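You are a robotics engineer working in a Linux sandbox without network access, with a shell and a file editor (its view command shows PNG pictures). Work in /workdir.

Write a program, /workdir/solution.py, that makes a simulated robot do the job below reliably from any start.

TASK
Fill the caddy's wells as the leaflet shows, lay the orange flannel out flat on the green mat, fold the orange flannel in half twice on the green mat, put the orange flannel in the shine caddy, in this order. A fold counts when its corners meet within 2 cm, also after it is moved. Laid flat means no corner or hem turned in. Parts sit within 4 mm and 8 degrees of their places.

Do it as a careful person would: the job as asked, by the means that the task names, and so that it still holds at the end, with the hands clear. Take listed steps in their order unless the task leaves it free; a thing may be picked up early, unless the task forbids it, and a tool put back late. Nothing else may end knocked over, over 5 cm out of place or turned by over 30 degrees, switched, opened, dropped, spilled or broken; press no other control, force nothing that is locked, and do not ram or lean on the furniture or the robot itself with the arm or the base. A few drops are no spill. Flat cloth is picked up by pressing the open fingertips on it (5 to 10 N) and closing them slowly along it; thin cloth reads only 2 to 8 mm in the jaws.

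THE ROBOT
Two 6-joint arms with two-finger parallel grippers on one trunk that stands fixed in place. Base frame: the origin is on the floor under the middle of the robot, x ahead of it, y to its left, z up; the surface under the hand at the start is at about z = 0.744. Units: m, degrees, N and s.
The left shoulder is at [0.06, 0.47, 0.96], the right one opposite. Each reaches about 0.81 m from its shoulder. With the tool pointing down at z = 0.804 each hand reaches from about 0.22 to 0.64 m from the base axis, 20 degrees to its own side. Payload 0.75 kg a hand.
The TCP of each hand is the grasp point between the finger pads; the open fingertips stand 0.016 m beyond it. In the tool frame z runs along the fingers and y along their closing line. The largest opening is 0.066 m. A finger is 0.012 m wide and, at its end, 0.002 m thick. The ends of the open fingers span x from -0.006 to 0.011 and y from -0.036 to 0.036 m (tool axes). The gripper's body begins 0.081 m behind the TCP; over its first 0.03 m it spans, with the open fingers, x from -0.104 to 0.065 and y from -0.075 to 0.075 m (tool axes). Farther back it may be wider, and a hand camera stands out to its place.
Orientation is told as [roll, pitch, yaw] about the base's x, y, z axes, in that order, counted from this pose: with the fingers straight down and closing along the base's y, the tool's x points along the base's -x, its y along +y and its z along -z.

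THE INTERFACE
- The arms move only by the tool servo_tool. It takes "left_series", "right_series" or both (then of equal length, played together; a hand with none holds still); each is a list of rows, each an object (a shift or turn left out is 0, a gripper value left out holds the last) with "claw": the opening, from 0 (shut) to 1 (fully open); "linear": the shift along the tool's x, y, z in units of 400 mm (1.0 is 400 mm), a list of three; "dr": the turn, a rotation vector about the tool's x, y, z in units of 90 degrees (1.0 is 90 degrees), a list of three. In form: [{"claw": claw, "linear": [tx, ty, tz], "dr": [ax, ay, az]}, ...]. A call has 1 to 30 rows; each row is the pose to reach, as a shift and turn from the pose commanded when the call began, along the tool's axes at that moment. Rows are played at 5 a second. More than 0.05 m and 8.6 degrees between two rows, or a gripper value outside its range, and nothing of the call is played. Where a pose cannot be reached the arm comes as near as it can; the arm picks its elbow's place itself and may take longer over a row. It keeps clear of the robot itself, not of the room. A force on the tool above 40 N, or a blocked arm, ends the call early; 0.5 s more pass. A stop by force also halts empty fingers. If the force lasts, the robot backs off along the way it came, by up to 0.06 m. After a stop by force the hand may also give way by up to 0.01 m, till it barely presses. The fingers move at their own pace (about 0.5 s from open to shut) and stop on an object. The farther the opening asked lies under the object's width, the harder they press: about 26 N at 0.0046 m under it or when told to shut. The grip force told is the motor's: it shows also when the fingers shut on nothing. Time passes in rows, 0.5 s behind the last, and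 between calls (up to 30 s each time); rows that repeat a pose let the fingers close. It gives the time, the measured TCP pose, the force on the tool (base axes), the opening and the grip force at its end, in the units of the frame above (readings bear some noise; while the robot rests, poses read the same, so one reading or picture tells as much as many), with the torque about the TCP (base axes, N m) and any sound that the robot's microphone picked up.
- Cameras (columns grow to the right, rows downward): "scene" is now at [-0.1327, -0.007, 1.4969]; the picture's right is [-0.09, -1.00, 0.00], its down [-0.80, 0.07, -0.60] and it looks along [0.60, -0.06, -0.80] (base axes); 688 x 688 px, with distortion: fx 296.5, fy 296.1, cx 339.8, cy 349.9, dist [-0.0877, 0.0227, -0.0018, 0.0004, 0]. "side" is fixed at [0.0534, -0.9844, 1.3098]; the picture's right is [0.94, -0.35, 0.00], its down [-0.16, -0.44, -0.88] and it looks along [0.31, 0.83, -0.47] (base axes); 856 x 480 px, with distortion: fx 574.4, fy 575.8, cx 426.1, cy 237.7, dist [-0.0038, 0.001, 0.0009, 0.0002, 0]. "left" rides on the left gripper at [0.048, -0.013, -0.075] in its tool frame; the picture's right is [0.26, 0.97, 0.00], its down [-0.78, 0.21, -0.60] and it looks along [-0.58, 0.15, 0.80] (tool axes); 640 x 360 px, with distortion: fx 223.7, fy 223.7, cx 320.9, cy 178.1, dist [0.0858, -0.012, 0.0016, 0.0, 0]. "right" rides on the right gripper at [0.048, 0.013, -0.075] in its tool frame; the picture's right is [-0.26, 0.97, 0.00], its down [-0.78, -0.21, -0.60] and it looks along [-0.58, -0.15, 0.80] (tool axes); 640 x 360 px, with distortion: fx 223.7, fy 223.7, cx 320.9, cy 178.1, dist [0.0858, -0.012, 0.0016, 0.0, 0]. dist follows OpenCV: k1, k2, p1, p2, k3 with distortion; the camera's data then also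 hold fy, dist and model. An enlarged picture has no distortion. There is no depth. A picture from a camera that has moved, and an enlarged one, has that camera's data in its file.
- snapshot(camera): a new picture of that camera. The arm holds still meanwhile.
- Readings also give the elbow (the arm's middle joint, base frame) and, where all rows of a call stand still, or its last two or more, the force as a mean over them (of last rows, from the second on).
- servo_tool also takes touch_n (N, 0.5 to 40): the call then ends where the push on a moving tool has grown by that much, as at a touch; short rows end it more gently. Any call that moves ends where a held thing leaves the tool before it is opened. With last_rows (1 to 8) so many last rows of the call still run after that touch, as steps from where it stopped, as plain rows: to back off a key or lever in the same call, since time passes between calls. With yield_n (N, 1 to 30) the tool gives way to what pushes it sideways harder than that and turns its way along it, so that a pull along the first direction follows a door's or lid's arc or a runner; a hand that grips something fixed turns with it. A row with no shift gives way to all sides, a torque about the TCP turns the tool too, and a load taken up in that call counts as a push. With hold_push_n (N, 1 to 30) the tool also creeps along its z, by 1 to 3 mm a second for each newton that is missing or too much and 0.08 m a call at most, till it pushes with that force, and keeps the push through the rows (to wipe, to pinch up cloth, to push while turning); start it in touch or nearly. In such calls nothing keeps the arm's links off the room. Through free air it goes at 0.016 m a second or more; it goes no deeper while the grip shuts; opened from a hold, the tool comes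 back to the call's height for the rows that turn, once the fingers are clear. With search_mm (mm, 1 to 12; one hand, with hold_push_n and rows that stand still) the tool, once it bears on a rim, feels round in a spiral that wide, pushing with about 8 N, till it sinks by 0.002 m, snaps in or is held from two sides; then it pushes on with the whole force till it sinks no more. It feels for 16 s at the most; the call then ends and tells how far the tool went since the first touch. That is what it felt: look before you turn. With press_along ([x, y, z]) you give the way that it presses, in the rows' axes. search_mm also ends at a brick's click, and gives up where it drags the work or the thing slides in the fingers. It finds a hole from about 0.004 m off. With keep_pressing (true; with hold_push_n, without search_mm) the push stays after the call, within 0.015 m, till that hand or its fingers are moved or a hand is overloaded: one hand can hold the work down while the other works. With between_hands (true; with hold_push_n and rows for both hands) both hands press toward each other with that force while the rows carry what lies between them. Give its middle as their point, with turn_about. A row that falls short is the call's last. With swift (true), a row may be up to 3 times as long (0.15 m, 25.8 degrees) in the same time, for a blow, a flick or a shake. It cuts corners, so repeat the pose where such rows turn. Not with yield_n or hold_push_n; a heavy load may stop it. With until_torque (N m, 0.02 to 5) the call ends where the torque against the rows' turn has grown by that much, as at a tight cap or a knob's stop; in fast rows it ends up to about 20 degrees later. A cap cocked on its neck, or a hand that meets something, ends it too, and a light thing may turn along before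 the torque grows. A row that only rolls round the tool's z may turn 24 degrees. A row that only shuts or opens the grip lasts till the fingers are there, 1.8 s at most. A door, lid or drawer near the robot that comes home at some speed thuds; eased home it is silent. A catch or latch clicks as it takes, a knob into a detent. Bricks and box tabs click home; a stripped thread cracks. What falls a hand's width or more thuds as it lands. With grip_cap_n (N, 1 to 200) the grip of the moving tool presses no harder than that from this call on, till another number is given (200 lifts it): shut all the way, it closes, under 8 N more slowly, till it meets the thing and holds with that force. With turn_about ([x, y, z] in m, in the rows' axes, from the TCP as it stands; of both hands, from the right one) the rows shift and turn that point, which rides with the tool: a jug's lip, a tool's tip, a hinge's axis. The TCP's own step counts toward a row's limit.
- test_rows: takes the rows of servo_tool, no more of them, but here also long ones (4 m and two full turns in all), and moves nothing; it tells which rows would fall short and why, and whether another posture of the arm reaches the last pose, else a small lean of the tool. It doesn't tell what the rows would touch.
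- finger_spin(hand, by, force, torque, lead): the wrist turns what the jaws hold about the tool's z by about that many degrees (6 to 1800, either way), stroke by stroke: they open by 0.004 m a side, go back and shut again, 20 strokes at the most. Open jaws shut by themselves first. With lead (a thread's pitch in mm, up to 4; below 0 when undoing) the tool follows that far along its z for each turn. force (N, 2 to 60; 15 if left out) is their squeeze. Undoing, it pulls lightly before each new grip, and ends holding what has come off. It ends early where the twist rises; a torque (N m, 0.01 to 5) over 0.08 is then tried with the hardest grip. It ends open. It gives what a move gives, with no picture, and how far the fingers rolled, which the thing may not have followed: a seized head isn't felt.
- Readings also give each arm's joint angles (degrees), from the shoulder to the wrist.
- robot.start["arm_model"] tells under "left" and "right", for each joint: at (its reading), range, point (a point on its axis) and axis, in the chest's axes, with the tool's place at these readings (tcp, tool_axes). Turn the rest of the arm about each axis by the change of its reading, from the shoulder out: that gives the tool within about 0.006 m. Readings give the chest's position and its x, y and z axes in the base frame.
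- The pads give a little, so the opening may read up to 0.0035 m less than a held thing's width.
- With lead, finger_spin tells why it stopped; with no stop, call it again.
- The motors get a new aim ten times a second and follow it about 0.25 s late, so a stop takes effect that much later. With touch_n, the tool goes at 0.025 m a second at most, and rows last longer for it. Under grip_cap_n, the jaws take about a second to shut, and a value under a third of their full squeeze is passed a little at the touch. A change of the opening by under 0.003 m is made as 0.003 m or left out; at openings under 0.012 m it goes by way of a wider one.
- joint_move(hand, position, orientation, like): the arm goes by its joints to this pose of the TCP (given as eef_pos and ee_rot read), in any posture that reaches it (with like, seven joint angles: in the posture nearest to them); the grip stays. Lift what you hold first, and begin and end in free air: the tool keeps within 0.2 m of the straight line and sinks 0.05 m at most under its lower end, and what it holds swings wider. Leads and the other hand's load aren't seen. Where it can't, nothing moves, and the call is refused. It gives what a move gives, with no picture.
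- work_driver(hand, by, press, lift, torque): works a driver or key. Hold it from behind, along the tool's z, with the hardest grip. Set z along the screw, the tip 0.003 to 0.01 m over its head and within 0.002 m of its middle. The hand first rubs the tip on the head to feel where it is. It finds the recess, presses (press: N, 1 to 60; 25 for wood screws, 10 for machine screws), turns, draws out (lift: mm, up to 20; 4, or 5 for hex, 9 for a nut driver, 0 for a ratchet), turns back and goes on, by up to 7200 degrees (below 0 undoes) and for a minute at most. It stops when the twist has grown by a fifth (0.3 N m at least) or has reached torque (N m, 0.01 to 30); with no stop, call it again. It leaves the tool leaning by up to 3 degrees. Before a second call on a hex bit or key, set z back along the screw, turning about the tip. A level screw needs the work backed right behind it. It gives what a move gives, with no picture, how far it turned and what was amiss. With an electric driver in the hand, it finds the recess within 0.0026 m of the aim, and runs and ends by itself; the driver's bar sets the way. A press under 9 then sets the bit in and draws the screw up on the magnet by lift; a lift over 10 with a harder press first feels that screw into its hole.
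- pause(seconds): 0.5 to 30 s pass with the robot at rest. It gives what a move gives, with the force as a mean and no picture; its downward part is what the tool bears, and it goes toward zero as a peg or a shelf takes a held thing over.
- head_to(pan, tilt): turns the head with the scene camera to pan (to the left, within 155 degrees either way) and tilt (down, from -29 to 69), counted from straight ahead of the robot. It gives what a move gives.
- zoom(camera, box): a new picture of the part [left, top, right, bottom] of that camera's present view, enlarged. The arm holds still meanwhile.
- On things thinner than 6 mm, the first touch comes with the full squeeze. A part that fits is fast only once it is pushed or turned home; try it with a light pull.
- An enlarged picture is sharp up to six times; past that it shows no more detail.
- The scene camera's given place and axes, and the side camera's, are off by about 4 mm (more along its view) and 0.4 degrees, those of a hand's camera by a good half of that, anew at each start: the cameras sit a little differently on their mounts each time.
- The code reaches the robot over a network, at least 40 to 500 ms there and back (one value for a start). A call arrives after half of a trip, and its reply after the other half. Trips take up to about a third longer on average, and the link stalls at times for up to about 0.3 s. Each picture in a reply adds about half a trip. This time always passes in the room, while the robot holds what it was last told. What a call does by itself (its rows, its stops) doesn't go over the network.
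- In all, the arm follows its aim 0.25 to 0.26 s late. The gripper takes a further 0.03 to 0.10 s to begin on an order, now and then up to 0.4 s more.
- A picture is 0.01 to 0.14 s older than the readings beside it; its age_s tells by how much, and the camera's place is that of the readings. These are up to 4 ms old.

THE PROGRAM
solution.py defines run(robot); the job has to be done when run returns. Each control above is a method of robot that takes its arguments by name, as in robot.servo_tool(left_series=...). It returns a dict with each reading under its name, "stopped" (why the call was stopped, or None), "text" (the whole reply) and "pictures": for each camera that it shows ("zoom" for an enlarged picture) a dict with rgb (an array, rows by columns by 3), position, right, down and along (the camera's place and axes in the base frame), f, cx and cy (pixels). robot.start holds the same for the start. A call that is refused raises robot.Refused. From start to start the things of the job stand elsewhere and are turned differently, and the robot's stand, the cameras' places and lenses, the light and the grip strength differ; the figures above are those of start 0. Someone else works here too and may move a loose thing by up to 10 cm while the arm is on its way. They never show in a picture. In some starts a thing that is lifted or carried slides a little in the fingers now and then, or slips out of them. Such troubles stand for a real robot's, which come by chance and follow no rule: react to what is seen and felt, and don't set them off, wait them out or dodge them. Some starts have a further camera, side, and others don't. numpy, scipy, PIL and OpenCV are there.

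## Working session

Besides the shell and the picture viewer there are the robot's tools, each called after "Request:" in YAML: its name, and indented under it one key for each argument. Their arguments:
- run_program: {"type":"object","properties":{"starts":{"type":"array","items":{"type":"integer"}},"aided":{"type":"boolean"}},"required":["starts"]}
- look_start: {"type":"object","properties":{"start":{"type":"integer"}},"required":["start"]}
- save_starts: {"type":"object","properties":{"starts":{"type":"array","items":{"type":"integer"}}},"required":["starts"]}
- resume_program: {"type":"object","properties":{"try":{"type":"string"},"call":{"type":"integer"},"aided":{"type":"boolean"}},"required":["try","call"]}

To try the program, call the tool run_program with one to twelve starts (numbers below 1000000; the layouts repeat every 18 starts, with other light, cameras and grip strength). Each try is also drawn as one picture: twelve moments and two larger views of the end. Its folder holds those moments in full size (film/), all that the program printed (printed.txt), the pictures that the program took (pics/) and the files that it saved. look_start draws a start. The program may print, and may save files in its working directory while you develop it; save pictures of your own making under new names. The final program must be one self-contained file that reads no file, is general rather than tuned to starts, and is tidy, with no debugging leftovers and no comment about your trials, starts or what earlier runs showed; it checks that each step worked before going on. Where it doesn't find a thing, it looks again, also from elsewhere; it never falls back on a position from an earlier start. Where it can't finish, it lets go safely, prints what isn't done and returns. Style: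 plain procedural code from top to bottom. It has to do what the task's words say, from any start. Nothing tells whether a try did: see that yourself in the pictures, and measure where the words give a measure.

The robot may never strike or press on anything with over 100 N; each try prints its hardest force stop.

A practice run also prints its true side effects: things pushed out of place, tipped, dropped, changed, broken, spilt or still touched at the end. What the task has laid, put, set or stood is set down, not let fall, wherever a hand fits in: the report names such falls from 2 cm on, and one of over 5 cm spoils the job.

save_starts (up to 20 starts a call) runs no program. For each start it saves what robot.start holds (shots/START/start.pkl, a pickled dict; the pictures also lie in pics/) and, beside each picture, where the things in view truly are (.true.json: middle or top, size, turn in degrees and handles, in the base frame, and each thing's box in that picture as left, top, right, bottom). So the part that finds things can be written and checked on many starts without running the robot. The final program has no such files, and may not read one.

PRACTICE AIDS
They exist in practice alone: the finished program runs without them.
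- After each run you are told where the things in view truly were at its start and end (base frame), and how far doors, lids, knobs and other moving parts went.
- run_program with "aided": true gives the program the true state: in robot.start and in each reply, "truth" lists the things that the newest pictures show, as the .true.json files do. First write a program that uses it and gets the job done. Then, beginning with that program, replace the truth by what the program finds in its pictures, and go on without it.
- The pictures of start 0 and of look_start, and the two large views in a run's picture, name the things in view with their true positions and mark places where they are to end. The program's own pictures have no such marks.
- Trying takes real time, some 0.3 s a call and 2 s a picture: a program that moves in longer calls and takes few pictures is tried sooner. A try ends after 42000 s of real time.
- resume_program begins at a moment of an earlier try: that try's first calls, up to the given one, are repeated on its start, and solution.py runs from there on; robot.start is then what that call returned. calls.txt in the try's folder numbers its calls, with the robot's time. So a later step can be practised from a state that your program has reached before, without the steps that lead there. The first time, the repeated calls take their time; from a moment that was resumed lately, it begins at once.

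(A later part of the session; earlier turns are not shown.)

Request:
run_program:
  starts: [3,5,7,9,11,12,14,22,26,28,31,35]
  aided: true

```text
start 3: the program ran to its end; ended at 562 s after 379 calls; force stops 0; side effects: none; picture: runs/076_start3/film.png
truly, at the start (base frame, m): wax tin middle [0.38, 0.354, 0.753], turned -11.0 degrees; dauber middle [0.336, 0.139, 0.779], turned -23.0 degrees; cream jar middle [0.301, 0.279, 0.764], turned 109.0 degrees; edge dye bottle middle [0.296, 0.374, 0.777], turned -120.0 degrees; orange flannel middle [0.579, 0.285, 0.755], its own corners [[0.613, 0.268, 0.741], [0.58, 0.194, 0.741], [0.61, 0.187, 0.741], [0.486, 0.32, 0.741]], 35% lying open; green mat top [0.445, -0.085, 0.744], turned -90.0 degrees; caddy top [0.475, -0.41, 0.746], turned -90.0 degrees; steel shank middle [0.38, 0.523, 0.76], turned 0.0 degrees; heel dowel middle [0.473, 0.525, 0.769], turned 0.0 degrees; heel dowel middle [0.518, 0.525, 0.769], turned 0.0 degrees; rubber top piece middle [0.344, 0.585, 0.762], turned 0.0 degrees; cork filler middle [0.447, 0.586, 0.76], turned 0.0 degrees; toe plate middle [0.541, 0.585, 0.761], turned 0.0 degrees
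truly, at the end (base frame, m): wax tin middle [0.332, -0.326, 0.759], turned -48.0 degrees; dauber middle [0.33, -0.39, 0.785], turned -29.0 degrees; cream jar middle [0.331, -0.448, 0.77], turned -50.0 degrees; edge dye bottle middle [0.33, -0.506, 0.783], turned 73.0 degrees; orange flannel middle [0.481, -0.419, 0.759], its own corners [[0.528, -0.478, 0.747], [0.545, -0.482, 0.757], [0.549, -0.462, 0.77], [0.529, -0.473, 0.747]], 21% lying open; green mat top [0.445, -0.085, 0.744], turned -90.0 degrees; caddy top [0.475, -0.41, 0.746], turned -90.0 degrees; rubber top piece middle [0.344, 0.585, 0.762], turned 0.0 degrees; dark heel lift middle [0.344, 0.673, 0.761], turned 0.0 degrees; steel shank middle [0.38, 0.523, 0.76], turned 0.0 degrees; cork filler middle [0.447, 0.586, 0.76], turned 0.0 degrees; dark heel lift middle [0.444, 0.673, 0.761], turned 0.0 degrees; parts board middle [0.445, 0.665, 0.756], turned -90.0 degrees; heel dowel middle [0.473, 0.525, 0.769], turned 0.0 degrees; leather sole middle [0.445, 0.773, 0.768], turned 0.0 degrees; heel dowel middle [0.518, 0.525, 0.769], turned 0.0 degrees

start 5: the program ran to its end; ended at 574 s after 380 calls; force stops 0; side effects: none; picture: runs/076_start5/film.png
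truly, at the start (base frame, m): wax tin middle [0.352, 0.513, 0.753], turned 90.0 degrees; dauber middle [0.337, 0.302, 0.779], turned -141.0 degrees; cream jar middle [0.345, 0.402, 0.764], turned -33.0 degrees; edge dye bottle middle [0.435, 0.313, 0.777], turned 137.0 degrees; orange flannel middle [0.593, 0.403, 0.756], its own corners [[0.616, 0.38, 0.741], [0.583, 0.298, 0.741], [0.624, 0.305, 0.742], [0.514, 0.458, 0.741]], 32% lying open; green mat top [0.445, 0.065, 0.744], turned -90.0 degrees; caddy top [0.475, -0.26, 0.746], turned -90.0 degrees; shine caddy middle [0.435, -0.26, 0.756], turned -90.0 degrees; steel shank middle [0.38, 0.673, 0.76], turned 0.0 degrees; heel dowel middle [0.473, 0.675, 0.769], turned 0.0 degrees; heel dowel middle [0.518, 0.675, 0.769], turned 0.0 degrees
truly, at the end (base frame, m): wax tin middle [0.33, -0.179, 0.759], turned 6.0 degrees; dauber middle [0.33, -0.241, 0.785], turned -163.0 degrees; cream jar middle [0.329, -0.298, 0.77], turned -80.0 degrees; edge dye bottle middle [0.33, -0.356, 0.783], turned 119.0 degrees; orange flannel middle [0.483, -0.258, 0.755], its own corners [[0.551, -0.297, 0.752], [0.547, -0.314, 0.747], [0.555, -0.323, 0.756], [0.564, -0.306, 0.748]], 26% lying open; green mat top [0.445, 0.065, 0.744], turned -90.0 degrees; caddy top [0.474, -0.261, 0.746], turned -90.0 degrees; steel shank middle [0.38, 0.673, 0.76], turned 0.0 degrees; rubber top piece middle [0.344, 0.735, 0.762], turned 0.0 degrees; heel dowel middle [0.473, 0.675, 0.769], turned 0.0 degrees; cork filler middle [0.447, 0.736, 0.76], turned 0.0 degrees; dark heel lift middle [0.344, 0.823, 0.761], turned 0.0 degrees; toe half middle [0.478, -0.698, 0.761], turned 0.0 degrees; heel dowel middle [0.518, 0.675, 0.769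], turned 0.0 degrees; toe half middle [0.477, -0.782, 0.761], turned 0.0 degrees; dark heel lift middle [0.444, 0.823, 0.761], turned 0.0 degrees

start 7: the program ran to its end; ended at 517 s after 351 calls; force stops 0; side effects: none; picture: runs/076_start7/film.png
truly, at the start (base frame, m): wax tin middle [0.327, 0.327, 0.753], turned 171.0 degrees; dauber middle [0.307, 0.157, 0.779], turned -72.0 degrees; cream jar middle [0.402, 0.125, 0.764], turned -127.0 degrees; edge dye bottle middle [0.305, 0.067, 0.777], turned -38.0 degrees; orange flannel middle [0.548, 0.2, 0.755], its own corners [[0.584, 0.195, 0.741], [0.605, 0.104, 0.741], [0.622, 0.14, 0.743], [0.471, 0.199, 0.741]], 32% lying open; green mat top [0.445, -0.135, 0.744], turned -90.0 degrees; caddy top [0.475, -0.46, 0.746], turned -90.0 degrees; shine caddy middle [0.435, -0.46, 0.756], turned -90.0 degrees; leaflet middle [0.724, -0.276, 0.873], turned -93.0 degrees
truly, at the end (base frame, m): wax tin middle [0.33, -0.378, 0.759], turned 97.0 degrees; dauber middle [0.33, -0.441, 0.785], turned -77.0 degrees; cream jar middle [0.331, -0.497, 0.77], turned 91.0 degrees; edge dye bottle middle [0.33, -0.555, 0.783], turned -168.0 degrees; orange flannel middle [0.458, -0.099, 0.746], its own corners [[0.588, 0.034, 0.759], [0.576, -0.239, 0.757], [0.317, -0.236, 0.745], [0.339, 0.025, 0.767]], 94% lying open; green mat top [0.445, -0.135, 0.744], turned -90.0 degrees; caddy top [0.474, -0.46, 0.746], turned -90.0 degrees; dark heel lift middle [0.344, 0.623, 0.761], turned 0.0 degrees; rubber top piece middle [0.344, 0.535, 0.762], turned 0.0 degrees; dark heel lift middle [0.444, 0.623, 0.761], turned 0.0 degrees; steel shank middle [0.38, 0.473, 0.76], turned 0.0 degrees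; leather sole middle [0.445, 0.723, 0.768], turned 0.0 degrees; cork filler middle [0.447, 0.536, 0.76], turned 0.0 degrees; parts board middle [0.445, 0.615, 0.756], turned -90.0 degrees; heel dowel middle [0.473, 0.475, 0.769], turned 0.0 degrees; shine caddy middle [0.434, -0.46, 0.756], turned -90.0 degrees
<run_path>.Trouble: the folds did not hold

start 9: the program ran to its end; ended at 802 s after 490 calls; force stops 0; side effects: none; picture: runs/076_start9/film.png
truly, at the start (base frame, m): wax tin middle [0.348, 0.399, 0.753], turned 103.0 degrees; dauber middle [0.3, 0.301, 0.779], turned 110.0 degrees; cream jar middle [0.374, 0.479, 0.764], turned -29.0 degrees; edge dye bottle middle [0.424, 0.316, 0.777], turned 65.0 degrees; orange flannel middle [0.589, 0.411, 0.756], its own corners [[0.614, 0.402, 0.741], [0.597, 0.319, 0.741], [0.643, 0.329, 0.742], [0.491, 0.436, 0.741]], 34% lying open; green mat top [0.445, 0.065, 0.744], turned -90.0 degrees; caddy top [0.475, -0.26, 0.746], turned -90.0 degrees; shine caddy middle [0.435, -0.26, 0.756], turned -90.0 degrees; steel shank middle [0.38, 0.673, 0.76], turned 0.0 degrees; heel dowel middle [0.473, 0.675, 0.769], turned 0.0 degrees; heel dowel middle [0.518, 0.675, 0.769], turned 0.0 degrees; rubber top piece middle [0.344, 0.735, 0.762], turned 0.0 degrees
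truly, at the end (base frame, m): wax tin middle [0.332, -0.176, 0.759], turned -11.0 degrees; dauber middle [0.331, -0.24, 0.785], turned 94.0 degrees; cream jar middle [0.333, -0.297, 0.77], turned -89.0 degrees; edge dye bottle middle [0.331, -0.354, 0.783], turned 48.0 degrees; orange flannel middle [0.452, 0.029, 0.746], its own corners [[0.585, 0.156, 0.745], [0.568, -0.111, 0.758], [0.308, -0.103, 0.748], [0.349, 0.139, 0.745]], 95% lying open; green mat top [0.445, 0.065, 0.744], turned -90.0 degrees; caddy top [0.475, -0.26, 0.746], turned -90.0 degrees; steel shank middle [0.38, 0.673, 0.76], turned 0.0 degrees; rubber top piece middle [0.344, 0.735, 0.762], turned 0.0 degrees; heel dowel middle [0.473, 0.675, 0.769], turned 0.0 degrees; cork filler middle [0.447, 0.736, 0.76], turned 0.0 degrees; toe half middle [0.478, -0.698, 0.761], turned 0.0 degrees; dark heel lift middle [0.344, 0.823, 0.761], turned 0.0 degrees; heel dowel middle [0.518, 0.675, 0.769], turned 0.0 degrees; toe half middle [0.477, -0.782, 0.761], turned 0.0 degrees; dark heel lift middle [0.444, 0.823, 0.761], turned 0.0 degrees
<run_path>.Trouble: the flannel would not lie flat

start 11: the program ran to its end; ended at 684 s after 439 calls; force stops 0; side effects: none; picture: runs/076_start11/film.png
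truly, at the start (base frame, m): wax tin middle [0.306, 0.321, 0.753], turned -24.0 degrees; dauber middle [0.272, 0.21, 0.779], turned -115.0 degrees; cream jar middle [0.415, 0.285, 0.764], turned -65.0 degrees; edge dye bottle middle [0.326, 0.234, 0.777], turned -170.0 degrees; orange flannel middle [0.534, 0.423, 0.756], its own corners [[0.554, 0.404, 0.741], [0.522, 0.324, 0.761], [0.565, 0.345, 0.751], [0.458, 0.468, 0.741]], 29% lying open; green mat top [0.445, 0.015, 0.744], turned -90.0 degrees; caddy top [0.475, -0.31, 0.746], turned -90.0 degrees; steel shank middle [0.38, 0.623, 0.76], turned 0.0 degrees
truly, at the end (base frame, m): wax tin middle [0.329, -0.228, 0.759], turned -80.0 degrees; dauber middle [0.329, -0.291, 0.785], turned -33.0 degrees; cream jar middle [0.33, -0.347, 0.77], turned -107.0 degrees; edge dye bottle middle [0.328, -0.405, 0.783], turned -164.0 degrees; orange flannel middle [0.474, -0.314, 0.757], its own corners [[0.547, -0.375, 0.747], [0.536, -0.354, 0.772], [0.537, -0.367, 0.747], [0.531, -0.344, 0.756]], 22% lying open; green mat top [0.445, 0.015, 0.744], turned -90.0 degrees; caddy top [0.473, -0.311, 0.746], turned -91.0 degrees; rubber top piece middle [0.344, 0.685, 0.762], turned 0.0 degrees; steel shank middle [0.38, 0.623, 0.76], turned 0.0 degrees; dark heel lift middle [0.344, 0.773, 0.761], turned 0.0 degrees; cork filler middle [0.447, 0.686, 0.76], turned 0.0 degrees; heel dowel middle [0.473, 0.625, 0.769], turned 0.0 degrees; dark heel lift middle [0.444, 0.773, 0.761], turned 0.0 degrees; heel dowel middle [0.518, 0.625, 0.769], turned 0.0 degrees; toe half middle [0.478, -0.748, 0.761], turned 0.0 degrees; parts board middle [0.445, 0.765, 0.756], turned -90.0 degrees

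start 12: the program ran to its end; ended at 882 s after 485 calls; force stops 0; side effects: none; picture: runs/076_start12/film.png
truly, at the start (base frame, m): wax tin middle [0.24, 0.217, 0.753], turned 143.0 degrees; dauber middle [0.265, 0.424, 0.779], turned 169.0 degrees; cream jar middle [0.317, 0.267, 0.764], turned -90.0 degrees; edge dye bottle middle [0.333, 0.174, 0.777], turned -100.0 degrees; orange flannel middle [0.496, 0.279, 0.756], its own corners [[0.525, 0.268, 0.741], [0.498, 0.177, 0.741], [0.547, 0.194, 0.744], [0.43, 0.31, 0.741]], 29% lying open; green mat top [0.395, -0.085, 0.744], turned -90.0 degrees; caddy top [0.425, -0.41, 0.746], turned -90.0 degrees; steel shank middle [0.33, 0.523, 0.76], turned 0.0 degrees; heel dowel middle [0.423, 0.525, 0.769], turned 0.0 degrees; heel dowel middle [0.468, 0.525, 0.769], turned 0.0 degrees; cork filler middle [0.397, 0.586, 0.76], turned 0.0 degrees; rubber top piece middle [0.294, 0.585, 0.762], turned 0.0 degrees
truly, at the end (base frame, m): wax tin middle [0.281, -0.327, 0.759], turned 22.0 degrees; dauber middle [0.28, -0.389, 0.785], turned 127.0 degrees; cream jar middle [0.278, -0.446, 0.77], turned 112.0 degrees; edge dye bottle middle [0.279, -0.503, 0.783], turned 118.0 degrees; orange flannel middle [0.413, -0.395, 0.76], its own corners [[0.49, -0.457, 0.784], [0.474, -0.473, 0.761], [0.487, -0.483, 0.749], [0.399, -0.248, 0.772]], 32% lying open; green mat top [0.395, -0.085, 0.744], turned -90.0 degrees; caddy top [0.423, -0.409, 0.746], turned -90.0 degrees; rubber top piece middle [0.294, 0.585, 0.762], turned 0.0 degrees; dark heel lift middle [0.294, 0.673, 0.761], turned 0.0 degrees; dark heel lift middle [0.394, 0.673, 0.761], turned 0.0 degrees; cork filler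 middle [0.397, 0.586, 0.76], turned 0.0 degrees; steel shank middle [0.33, 0.523, 0.76], turned 0.0 degrees; parts board middle [0.395, 0.665, 0.756], turned -90.0 degrees; heel dowel middle [0.423, 0.525, 0.769], turned 0.0 degrees; leather sole middle [0.395, 0.773, 0.768], turned 0.0 degrees; heel dowel middle [0.468, 0.525, 0.769], turned 0.0 degrees
<run_path>.Trouble: the folds did not hold

start 14: the program ran to its end; ended at 593 s after 368 calls; force stops 0; side effects: none; picture: runs/076_start14/film.png
truly, at the start (base frame, m): wax tin middle [0.238, 0.553, 0.753], turned 164.0 degrees; dauber middle [0.225, 0.315, 0.779], turned -136.0 degrees; cream jar middle [0.325, 0.525, 0.764], turned -42.0 degrees; edge dye bottle middle [0.285, 0.388, 0.777], turned -92.0 degrees; orange flannel middle [0.476, 0.44, 0.755], its own corners [[0.515, 0.427, 0.741], [0.477, 0.344, 0.741], [0.482, 0.336, 0.743], [0.403, 0.479, 0.742]], 37% lying open; green mat top [0.345, 0.065, 0.744], turned -90.0 degrees; caddy top [0.375, -0.26, 0.746], turned -90.0 degrees; shine caddy middle [0.335, -0.26, 0.756], turned -90.0 degrees; leaflet middle [0.627, -0.01, 0.873], turned -94.0 degrees; heel dowel middle [0.372, 0.675, 0.769], turned 0.0 degrees; heel dowel middle [0.417, 0.675, 0.769], turned 0.0 degrees; steel shank middle [0.28, 0.673, 0.76], turned 0.0 degrees; cork filler middle [0.347, 0.736, 0.76], turned 0.0 degrees
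truly, at the end (base frame, m): wax tin middle [0.231, -0.183, 0.759], turned -9.0 degrees; dauber middle [0.23, -0.244, 0.785], turned 49.0 degrees; cream jar middle [0.233, -0.3, 0.77], turned 129.0 degrees; edge dye bottle middle [0.232, -0.36, 0.783], turned -59.0 degrees; orange flannel middle [0.359, -0.005, 0.749], its own corners [[0.305, -0.079, 0.746], [0.291, -0.06, 0.747], [0.288, -0.062, 0.745], [0.306, -0.046, 0.765]], 27% lying open; green mat top [0.345, 0.065, 0.744], turned -90.0 degrees; caddy top [0.375, -0.263, 0.746], turned -89.0 degrees; steel shank middle [0.28, 0.673, 0.76], turned 0.0 degrees; heel dowel middle [0.372, 0.675, 0.769], turned 0.0 degrees; rubber top piece middle [0.244, 0.735, 0.762], turned 0.0 degrees; toe half middle [0.378, -0.698, 0.761], turned 0.0 degrees; heel dowel middle [0.417, 0.675, 0.769], turned 0.0 degrees; cork filler middle [0.347, 0.736, 0.76], turned 0.0 degrees; toe half middle [0.378, -0.782, 0.761], turned 0.0 degrees; toe plate middle [0.441, 0.735, 0.761], turned 0.0 degrees; dark heel lift middle [0.244, 0.823, 0.761], turned 0.0 degrees
<run_path>.Trouble: the folds did not hold

start 22: the program ran to its end; ended at 709 s after 459 calls; force stops 0; side effects: none; picture: runs/076_start22/film.png
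truly, at the start (base frame, m): wax tin middle [0.343, 0.172, 0.753], turned 34.0 degrees; dauber middle [0.35, 0.304, 0.779], turned 171.0 degrees; cream jar middle [0.47, 0.357, 0.764], turned -118.0 degrees; edge dye bottle middle [0.453, 0.156, 0.777], turned -59.0 degrees; orange flannel middle [0.635, 0.193, 0.757], its own corners [[0.657, 0.172, 0.741], [0.649, 0.104, 0.758], [0.65, 0.091, 0.761], [0.579, 0.271, 0.741]], 29% lying open; green mat top [0.495, -0.135, 0.744], turned -90.0 degrees; caddy top [0.525, -0.46, 0.746], turned -90.0 degrees; steel shank middle [0.43, 0.473, 0.76], turned 0.0 degrees; heel dowel middle [0.522, 0.475, 0.769], turned 0.0 degrees; heel dowel middle [0.567, 0.475, 0.769], turned 0.0 degrees; rubber top piece middle [0.394, 0.535, 0.762], turned 0.0 degrees; cork filler middle [0.497, 0.536, 0.76], turned 0.0 degrees
truly, at the end (base frame, m): wax tin middle [0.38, -0.377, 0.759], turned -17.0 degrees; dauber middle [0.38, -0.44, 0.785], turned 29.0 degrees; cream jar middle [0.38, -0.497, 0.77], turned 69.0 degrees; edge dye bottle middle [0.38, -0.555, 0.783], turned 159.0 degrees; orange flannel middle [0.486, -0.106, 0.747], its own corners [[0.63, -0.235, 0.745], [0.371, -0.232, 0.765], [0.341, 0.018, 0.757], [0.605, 0.027, 0.752]], 94% lying open; green mat top [0.495, -0.135, 0.744], turned -90.0 degrees; caddy top [0.524, -0.46, 0.746], turned -90.0 degrees; dark heel lift middle [0.394, 0.623, 0.761], turned 0.0 degrees; rubber top piece middle [0.394, 0.535, 0.762], turned 0.0 degrees; steel shank middle [0.43, 0.473, 0.76], turned 0.0 degrees; dark heel lift middle [0.494, 0.623, 0.761], turned 0.0 degrees; cork filler middle [0.497, 0.536, 0.76], turned 0.0 degrees; leather sole middle [0.495, 0.723, 0.768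], turned 0.0 degrees; parts board middle [0.495, 0.615, 0.756], turned -90.0 degrees; shine caddy middle [0.484, -0.46, 0.756], turned -90.0 degrees; heel dowel middle [0.522, 0.475, 0.769], turned 0.0 degrees
<run_path>.Trouble: the flannel would not lie flat

start 26: the program ran to its end; ended at 529 s after 351 calls; force stops 0; side effects: none; picture: runs/076_start26/film.png
truly, at the start (base frame, m): wax tin middle [0.316, 0.468, 0.753], turned -174.0 degrees; dauber middle [0.309, 0.185, 0.779], turned -164.0 degrees; cream jar middle [0.394, 0.195, 0.764], turned 44.0 degrees; edge dye bottle middle [0.406, 0.272, 0.777], turned 138.0 degrees; orange flannel middle [0.556, 0.331, 0.755], its own corners [[0.589, 0.317, 0.741], [0.557, 0.23, 0.743], [0.543, 0.22, 0.741], [0.475, 0.381, 0.741]], 39% lying open; green mat top [0.445, -0.035, 0.744], turned -90.0 degrees; caddy top [0.475, -0.36, 0.746], turned -90.0 degrees
truly, at the end (base frame, m): wax tin middle [0.331, -0.276, 0.759], turned 98.0 degrees; dauber middle [0.332, -0.341, 0.785], turned -173.0 degrees; cream jar middle [0.331, -0.396, 0.77], turned -89.0 degrees; edge dye bottle middle [0.331, -0.455, 0.783], turned -21.0 degrees; orange flannel middle [0.375, 0.035, 0.749], its own corners [[0.307, 0.105, 0.745], [0.318, 0.103, 0.745], [0.319, 0.1, 0.757], [0.317, 0.107, 0.753]], 27% lying open; green mat top [0.445, -0.035, 0.744], turned -90.0 degrees; caddy top [0.475, -0.36, 0.746], turned -90.0 degrees; rubber top piece middle [0.344, 0.635, 0.762], turned 0.0 degrees; steel shank middle [0.38, 0.573, 0.76], turned 0.0 degrees; dark heel lift middle [0.344, 0.723, 0.761], turned 0.0 degrees; cork filler middle [0.447, 0.636, 0.76], turned 0.0 degrees; heel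 dowel middle [0.472, 0.575, 0.769], turned 0.0 degrees; dark heel lift middle [0.444, 0.723, 0.761], turned 0.0 degrees; parts board middle [0.445, 0.715, 0.756], turned -90.0 degrees; heel dowel middle [0.517, 0.575, 0.769], turned 0.0 degrees; leather sole middle [0.445, 0.823, 0.768], turned 0.0 degrees
<run_path>.Trouble: the folds did not hold

start 28: the program ran to its end; ended at 529 s after 348 calls; force stops 0; side effects: none; picture: runs/076_start28/film.png
truly, at the start (base frame, m): wax tin middle [0.362, 0.267, 0.753], turned 124.0 degrees; dauber middle [0.502, 0.32, 0.779], turned -89.0 degrees; cream jar middle [0.381, 0.115, 0.764], turned -20.0 degrees; edge dye bottle middle [0.475, 0.092, 0.777], turned 46.0 degrees; orange flannel middle [0.651, 0.185, 0.758], its own corners [[0.677, 0.177, 0.741], [0.64, 0.088, 0.741], [0.698, 0.104, 0.75], [0.555, 0.264, 0.742]], 30% lying open; green mat top [0.495, -0.135, 0.744], turned -90.0 degrees; caddy top [0.525, -0.46, 0.746], turned -90.0 degrees; steel shank middle [0.43, 0.473, 0.76], turned 0.0 degrees
truly, at the end (base frame, m): wax tin middle [0.383, -0.377, 0.759], turned 57.0 degrees; dauber middle [0.381, -0.439, 0.785], turned 120.0 degrees; cream jar middle [0.38, -0.497, 0.77], turned -163.0 degrees; edge dye bottle middle [0.38, -0.555, 0.783], turned -94.0 degrees; orange flannel middle [0.532, -0.475, 0.757], its own corners [[0.586, -0.54, 0.748], [0.575, -0.526, 0.76], [0.595, -0.544, 0.752], [0.592, -0.53, 0.761]], 23% lying open; green mat top [0.495, -0.135, 0.744], turned -90.0 degrees; caddy top [0.525, -0.46, 0.746], turned -90.0 degrees; dark heel lift middle [0.394, 0.623, 0.761], turned 0.0 degrees; rubber top piece middle [0.394, 0.535, 0.762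], turned 0.0 degrees; steel shank middle [0.43, 0.473, 0.76], turned 0.0 degrees; dark heel lift middle [0.494, 0.623, 0.761], turned 0.0 degrees; cork filler middle [0.497, 0.536, 0.76], turned 0.0 degrees; leather sole middle [0.495, 0.723, 0.768], turned 0.0 degrees; parts board middle [0.495, 0.615, 0.756], turned -90.0 degrees; shine caddy middle [0.485, -0.46, 0.756], turned -90.0 degrees; heel dowel middle [0.523, 0.475, 0.769], turned 0.0 degrees

start 31: the program ran to its end; ended at 619 s after 383 calls; force stops 0; side effects: none; picture: runs/076_start31/film.png
truly, at the start (base frame, m): wax tin middle [0.392, 0.175, 0.753], turned -165.0 degrees; dauber middle [0.297, 0.221, 0.779], turned -165.0 degrees; cream jar middle [0.405, 0.387, 0.764], turned 174.0 degrees; edge dye bottle middle [0.305, 0.151, 0.777], turned 132.0 degrees; orange flannel middle [0.583, 0.25, 0.759], its own corners [[0.606, 0.224, 0.741], [0.567, 0.163, 0.763], [0.607, 0.157, 0.741], [0.512, 0.289, 0.741]], 28% lying open; green mat top [0.445, -0.085, 0.744], turned -90.0 degrees; caddy top [0.475, -0.41, 0.746], turned -90.0 degrees; heel dowel middle [0.472, 0.525, 0.769], turned 0.0 degrees; heel dowel middle [0.517, 0.525, 0.769], turned 0.0 degrees; steel shank middle [0.38, 0.523, 0.76], turned 0.0 degrees; cork filler middle [0.447, 0.586, 0.76], turned 0.0 degrees; rubber top piece middle [0.344, 0.585, 0.762], turned 0.0 degrees; toe plate middle [0.541, 0.585, 0.761], turned 0.0 degrees; shine caddy middle [0.435, -0.41, 0.756], turned -90.0 degrees
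truly, at the end (base frame, m): wax tin middle [0.333, -0.328, 0.759], turned 152.0 degrees; dauber middle [0.331, -0.39, 0.785], turned -175.0 degrees; cream jar middle [0.331, -0.447, 0.77], turned 0.0 degrees; edge dye bottle middle [0.334, -0.505, 0.783], turned -8.0 degrees; orange flannel middle [0.357, 0.022, 0.751], its own corners [[0.288, 0.077, 0.747], [0.302, 0.077, 0.745], [0.319, 0.086, 0.765], [0.316, 0.084, 0.758]], 26% lying open; green mat top [0.445, -0.085, 0.744], turned -90.0 degrees; caddy top [0.475, -0.41, 0.746], turned -90.0 degrees; rubber top piece middle [0.344, 0.585, 0.762], turned 0.0 degrees; dark heel lift middle [0.344, 0.673, 0.761], turned 0.0 degrees; steel shank middle [0.38, 0.523, 0.76], turned 0.0 degrees; cork filler middle [0.447, 0.586, 0.76], turned 0.0 degrees; dark heel lift middle [0.444, 0.673, 0.761], turned 0.0 degrees; parts board middle [0.445, 0.665, 0.756], turned -90.0 degrees; heel dowel middle [0.472, 0.525, 0.769], turned 0.0 degrees; leather sole middle [0.445, 0.773, 0.768], turned 0.0 degrees; heel dowel middle [0.517, 0.525, 0.769], turned 0.0 degrees
<run_path>.Trouble: the folds did not hold

start 35: the program ran to its end; ended at 709 s after 453 calls; force stops 0; side effects: none; picture: runs/076_start35/film.png
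truly, at the start (base frame, m): wax tin middle [0.442, 0.344, 0.753], turned -144.0 degrees; dauber middle [0.472, 0.154, 0.779], turned -143.0 degrees; cream jar middle [0.358, 0.198, 0.764], turned -116.0 degrees; edge dye bottle middle [0.357, 0.264, 0.777], turned 8.0 degrees; orange flannel middle [0.558, 0.2, 0.756], its own corners [[0.594, 0.169, 0.741], [0.555, 0.093, 0.741], [0.59, 0.123, 0.757], [0.467, 0.304, 0.741]], 32% lying open; green mat top [0.495, -0.135, 0.744], turned -90.0 degrees; caddy top [0.525, -0.46, 0.746], turned -90.0 degrees; steel shank middle [0.43, 0.473, 0.76], turned 0.0 degrees; heel dowel middle [0.523, 0.475, 0.769], turned 0.0 degrees; heel dowel middle [0.568, 0.475, 0.769], turned 0.0 degrees; rubber top piece middle [0.394, 0.535, 0.762], turned 0.0 degrees; cork filler middle [0.497, 0.536, 0.76], turned 0.0 degrees
truly, at the end (base frame, m): wax tin middle [0.381, -0.375, 0.759], turned 138.0 degrees; dauber middle [0.379, -0.439, 0.785], turned 24.0 degrees; cream jar middle [0.381, -0.496, 0.77], turned 126.0 degrees; edge dye bottle middle [0.379, -0.554, 0.783], turned -139.0 degrees; orange flannel middle [0.528, -0.467, 0.759], its own corners [[0.586, -0.526, 0.748], [0.602, -0.516, 0.761], [0.584, -0.539, 0.757], [0.585, -0.525, 0.756]], 23% lying open; green mat top [0.495, -0.135, 0.744], turned -90.0 degrees; caddy top [0.524, -0.46, 0.746], turned -90.0 degrees; dark heel lift middle [0.394, 0.623, 0.761], turned 0.0 degrees; rubber top piece middle [0.394, 0.535, 0.762], turned 0.0 degrees; steel shank middle [0.43, 0.473, 0.76], turned 0.0 degrees; dark heel lift middle [0.494, 0.623, 0.761], turned 0.0 degrees; leather sole middle [0.495, 0.723, 0.768], turned 0.0 degrees; cork filler middle [0.497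, 0.536, 0.76], turned 0.0 degrees; parts board middle [0.495, 0.615, 0.756], turned -90.0 degrees; shine caddy middle [0.484, -0.46, 0.756], turned -90.0 degrees; heel dowel middle [0.523, 0.475, 0.769], turned 0.0 degrees
```

```bash
cd /workdir && wc -l dev/[1-9][0-9]_*.py && cat dev/fl2.sh && cat dev/e40.py
```

```text
   459 dev/10_core.py
   368 dev/20_survey.py
   122 dev/25_hands.py
   498 dev/30_parts.py
   188 dev/35_flannel.py
   123 dev/40_cloth.py
   133 dev/45_hems.py
   131 dev/50_flatten.py
    93 dev/60_fold.py
    92 dev/70_stow.py
    34 dev/80_job.py
  2241 total
#!/bin/bash
# fl2.sh run [width] [pattern]: flatten log
sed -E 's/np\.(int64|float64)//g; s/([0-9]\.[0-9]{3})[0-9]+/\1/g; s/([0-9])\.([] ])/\1\2/g; s/  +/ /g; s/\[ /[/g; s/array//g' $1/log.txt | sed -n '/MARK filled/,$p' | grep -E "${3:-VARIANT|SMOOTH|SLIDE|HEM |DRAW|TURN|HANG OUT|CLOTH look|SHORT|STOP|REFUS|FREE|THICK|PAIRS|DOUBLED|TRAY}" | sed -E 's/CLOTH look //; s/ \[\[.*//; s/ t[0-9]+//; s/(TURN [0-9]+ [0-9]+).*span/\1/; s/STOPPED servo_tool stopped in/STOP/' | cut -c1-${2:-110}

@guarded
def run(robot):
    prepare(robot)
    fill_wells()
    mark("filled")
    PEEK.update(["laid", "opened"])
    v = round(state["lens"]["f"] * 10) % 4
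    STYLE["gap"] = (0.018, 0.03)[v % 2]; STYLE["pinch2"] = ((0.03, 3.0), (0.048, 2.0))[v // 2]; log("VARIANT", STYLE["gap"], STYLE["pinch2"])
    undone = []
    fold_and_put_away(undone)
    log("PAIRS", pairs(cloth("end")))
```

```bash
cd /workdir && cat dev/40_*.py dev/45_*.py
```

```text
# ---------------------------------------------------------------- handling cloth


def pressing(hand, point, facing, pitch=0, tilt=np.zeros(3)):
    """A free pose with both fingertips on the surface at a point, pitched about as asked, or None."""
    for lean in sorted(range(-44, 45, 2), key=lambda lean: abs(lean - pitch)):
        heel = 0.0035 + 0.003 * abs(math.sin(math.radians(lean)))
        pose = leaning(hand, surface_at(point) + heel * UP, facing, heading(facing), [lean], tilt)
        if pose is not None:
            return pose
    return None


def thickness(hand):
    """What the shut jaws hold, with what their squeeze takes away."""
    return opening(hand) + 0.000022 * state["readings"][hand + "_finger_force"]


def holding(hands):
    return all(opening(hand) > 0.001 for hand in hands)


def bear_down(hands, push):
    """Has the motors press the fingertips straight down with a force, where they stand."""
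    aims = {}
    for hand in hands:
        q, first = readings_for(hand, *state["goal"][hand]), state["aim"][hand]
        state["push"][hand], state["going"][hand] = push, np.array([0.0, push > 0, 0.0, 0.0, 0.0, 0.0])
        aims[hand] = [blend(hand, first, motor_aim(hand, q, state["going"][hand]), share, False) for share in (0.25, 0.5, 0.75, 1.0)]
    play(aims)


def slide_jaws(shifts, width):
    """Brings the pressing jaws slowly to a width, while each hand moves by its shift. Near their end they shut at once."""
    first, starts, push = max(opening(hand) for hand in shifts), goals(shifts), max(state["push"].values())
    for _ in range(4):
        now = max(opening(hand) for hand in shifts)
        widths = np.linspace(now, width, math.ceil(abs(width - now) / 0.0045 + 1e-6) + 1)[1:]
        widths = np.repeat(np.r_[widths[:-1][widths[:-1] > 0.012], width], 2)
        shares = (np.convolve(np.r_[now, widths], [0.5, 0.5], "valid") - first) / (width - first)
        if not follow({hand: [shifted(starts[hand], shift * share) for share in shares] for hand, shift in shifts.items()},
                      widths=widths)["stopped"]:
            break
        for hand, shift in shifts.items():
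            state["goal"][hand] = shifted(starts[hand], shift * (opening(hand) - first) / (width - first))
        bear_down(shifts, push)
    set_jaws({hand: width for hand in shifts})


def rise(hands, shift):
    """Lifts the hands off the surface that they pressed on."""
    bear_down(hands, 0.0)
    go(goals(hands), shift, step=0.012)


def press(poses, push):
    """Sets the fingertips down exactly, from just above, and presses."""
    go(poses, 0.004 * UP, step=0.007)
    settle(poses, 0.0008, 3)
    go(poses, step=0.004)
    bear_down(poses, push)


def pinch(poses, shifts, width, push=8.0, lift=0.02 * UP):
    """From above their poses, presses the open fingertips on the cloth, closes them along it and lifts a little.

    Each hand moves by its shift as the jaws gather the cloth. One that stays empty tries again, more firmly."""
    empty = poses
    for more in (0.0, 3.0):
        go(empty, 0.025 * UP, step=0.02, jaws=width)
        press(empty, push + more)
        peek(empty, "push")
        slide_jaws({hand: shifts[hand] for hand in empty}, 0.0)
        peek(empty, "shut")
        rise(empty, lift)
        peek(empty, "up")
        empty = {hand: pose for hand, pose in empty.items() if thickness(hand) < 0.0017}
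        if not empty:
            return True
    return False


def let_go(hands):
    """Opens the jaws over the cloth and lifts them clear of it."""
    set_jaws({hand: 0.04 for hand in hands}, 4)
    go(goals(hands), 0.06 * UP, step=0.02)


def pat(hand, point, facing):
    """Presses the cloth down at a point with shut fingertips."""
    pose = pressing(hand, point, facing)
    if pose is not None:
        approach({hand: pose}, 0.1)
        go({hand: pose}, 0.04 * UP, step=0.02, jaws=0.0)
        settle([hand], 0.001, 2)
        go({hand: pose}, 0.003 * UP, step=0.006)
        bear_down([hand], 10.0)
        rise([hand], 0.08 * UP)


def drag(starts, ends):
    """Presses the shut fingertips of both hands on the cloth at two points and slides it. False if they can't reach."""
    for hands, facing in itertools.product((HANDS, HANDS[::-1]), np.radians([70, 55, 40, 25, 10])):
        first, last = ({hand: pressing(hand, point, -SIDE[hand] * facing, 10) for hand, point in zip(hands, points)}
                       for points in (starts, ends))
        if None not in [*first.values(), *last.values()] and apart(first) and apart(last):
            approach(first)
            go(first, 0.02 * UP, step=0.02, jaws=0.0)
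            press(first, 5.0)
            go(last, step=0.008)
            rise(HANDS, 0.06 * UP)
            return True
    return False


def slide_flannel(flannel, place):
    """Draws the open flannel to a place by the two corners that lead. False if the hands can't do that."""
    corners = corners_of((0.0, 0.0, 0.0), (0.105, 0.105), CLOTH_Z)
    lead = corners[np.argsort(corners @ to_frame(flannel["frame"], np.r_[place[:2], 0.0]))[2:]]
    lead = lead[np.argsort(-lead[:, 1])]
    return drag(from_frame(flannel["frame"], lead), from_frame(place, lead))


# ---------------------------------------------------------------- holding the flannel by a hem

HEM = 0.03  # how much of a hem is gathered into the jaws
HEM_WIDTH = 0.04
SIDE_GAP = 0.018  # how far from its ends both hands pinch a hem
HANGING = 0.24  # how far the flannel hangs down from them
FACE_TO_FACE = {"left": math.pi, "right": 0.0}
# Reach and rise of the hands as the free hem meets the mat. It has to brush the mat first, or it tucks under.
BRUSH = ((-0.087, 0.042), (-0.087, 0.022), (-0.04, 0.009), (0.008, -0.004), (0.053, -0.036), (0.097, -0.077), (0.14, -0.108),
         (0.18, -0.132))


def line_of(left, right):
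    """The middle, bearing and length of the line from a point on the right to one on the left."""
    return (left + right) / 2, bearing(left - right), np.linalg.norm((left - right)[:2])


def hem_spot(hem, index):
    """A point of a hem, and the way into the flannel from there."""
    near = hem[max(index - 14, 0):index + 15]
    return near.mean(0), np.cross(UP, level(near[-1] - near[0]))


def hem_grip(hand, spot, toward, pitch):
    """A pose with the open jaws astride a hem at a spot, facing along the hem toward a point, or None."""
    point, inward = spot
    inside, along = point + (HEM - HEM_WIDTH / 2) * inward, np.cross(inward, UP)
    if np.all(np.abs(to_frame(state["caddy"], inside)[:2]) < CADDY_HALF + 0.025):
        return None
    return pressing(hand, inside, bearing(along if along @ (toward - point) > 0 else -along), pitch)


def hem_grips(spots):
    """Poses of both hands at two spots of a hem, or None if they have no room there."""
    for pitch in (14, 22, 30):
        poses = {hand: hem_grip(hand, spots[hand], spots[other(hand)][0], pitch) for hand in HANDS}
        if None in poses.values():
            break
        if apart(poses):
            return poses
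    return None


def pinch_hem(poses, spots):
    """Gathers a hem against the fingers that stand on the cloth. False, with the hands clear, if one stays empty."""
    approach({hand: shifted(pose, -0.015 * heading(attitude(pose[1])[0])) for hand, pose in poses.items()})
    if pinch(poses, {hand: (HEM_WIDTH / 2 + 0.001) * spots[hand][1] for hand in poses}, HEM_WIDTH):
        log("HEM", ["%.4f" % thickness(hand) for hand in poses])
        return True
    let_go(poses)
    return False


def hem_hold(place, reach, height, span):
    """Poses of the hands that face each other, span apart, at a height over the mat and so far beyond a place."""
    middle, across = from_frame(place, [reach, 0.0, MAT_Z + height]), place[2] + math.pi / 2
    for least in range(0, 50, 6):
        poses = {hand: carrying(hand, middle + SIDE[hand] * span / 2 * heading(across), across + FACE_TO_FACE[hand],
                                14 * heading(across + FACE_TO_FACE[hand]), least) for hand in HANDS}
        if apart(poses):
            break
    return poses


def carry_hem(place, stages, span, step):
    """Takes the hem in both hands through stages, each a reach beyond a place and a height."""
    path = [hem_hold(place, reach, height, span) for reach, height in stages]
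    follow({hand: [poses[hand] for poses in path] for hand in HANDS}, step=step)


def brush_stages(place, length):
    """The stages that land a hem, this far below the hands, at a place. They keep clear of the robot's stand."""
    reaches, rises = np.transpose(BRUSH)
    lacking = np.maximum(PLATFORM_X + 0.025 - place[0] - reaches[:3], 0)
    return np.c_[reaches + np.r_[lacking, lacking[2] * np.array([0.6, 0.4, 0.2, 0.0, 0.0])], length + rises]


def lift_by_hem(poses, spots, span, place):
    """Both hands pinch a hem, peel the flannel off and carry it, this far apart, to a place. False if they missed."""
    if not pinch_hem(poses, spots):
        return False
    middle, across, _ = line_of(held_point("left"), held_point("right"))
    peeled = np.r_[(middle + 0.04 * (spots["left"][1] + spots["right"][1]))[:2], across - math.pi / 2]
    reach, height = brush_stages(place, HANGING)[0]
    way = np.r_[from_frame(place, [reach, 0.0, 0.0])[:2] - peeled[:2], wrapped(place[2] - peeled[2])]
    path = [hem_hold(peeled, 0.0, 0.18, span)] + [hem_hold(peeled + share * way, 0.0, height, span) for share in np.linspace(0, 1, 5)]
    follow({hand: [poses[hand] for poses in path] for hand in HANDS}, step=0.025)
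    return holding(HANDS)


def land_hem(place, span, lowerings):
    """Lands the free hem of the hanging flannel at a place, and again from other heights till it lies spread there.

    Gives the frame at the middle of that hem, or None if it isn't spread, and the frame that the hands went along."""
    region = corners_of(np.r_[from_frame(place, [0.03, 0, 0])[:2], place[2]], (0.1, FLANNEL / 2 + 0.05), CLOTH_Z)
    track, free, aside = place, None, 0.0
    for count, lower in enumerate(lowerings):
        track = np.r_[from_frame(track, [0.0, -aside, 0.0])[:2], place[2]]
        stages = brush_stages(track, HANGING - lower)
        if count:
            carry_hem(track, [(0.09, stages[0, 1])], span, 0.03)
        carry_hem(track, stages[:2], span, 0.025)
        peek(HANDS, "hang")
        carry_hem(track, stages[2:], span, 0.06)
        flannel = map_flannel(scene_zoom(region), region.min(0), region.max(0))
        VIEWS[-1][1]["tag"] = "look free"; cloth("free")
        if flannel is None or not holding(HANDS):
            return None, track
        left, right, flaw = near_hem(flannel, place[2])
        log("FREE", np.ravel([to_frame(place, c)[:2] for c in (left, right)]), "flaw %.3f" % flaw)
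        middle, across, _ = line_of(left, right)
        free = np.r_[middle[:2], across - math.pi / 2] if flaw < SPREAD else None
        aside = to_frame(place, middle)[1] if flaw < 2 * SPREAD else 0.0
        if free is not None and abs(aside) < 0.012:
            break
    return free, track


def lay_out(track, span):
    """Lays the rest of the flannel down beyond its landed hem, short of the leaflet."""
    reach = min(0.24, state["mat"][0] + MAT_HALF - 0.015 - track[0])
    carry_hem(track, [(reach - 0.02, 0.06), (reach, 0.02)], span, 0.02)


def near_spots(flannel):
    """The spots for both hands at the ends of the near hem."""
    left, right, _ = near_hem(flannel, state["mat"][2])
    along, dents = level(right - left), dent_depths(flannel, left, right)
    ends = [end + SIDE[hand] * STYLE["gap"] * along + np.median(dent) * np.cross(UP, along)
            for hand, end, dent in zip(HANDS, (left, right), (dents[4:12], dents[-12:-4]))]
    return {hand: (end, np.cross(UP, level(ends[1] - ends[0]))) for hand, end in zip(HANDS, ends)}
```

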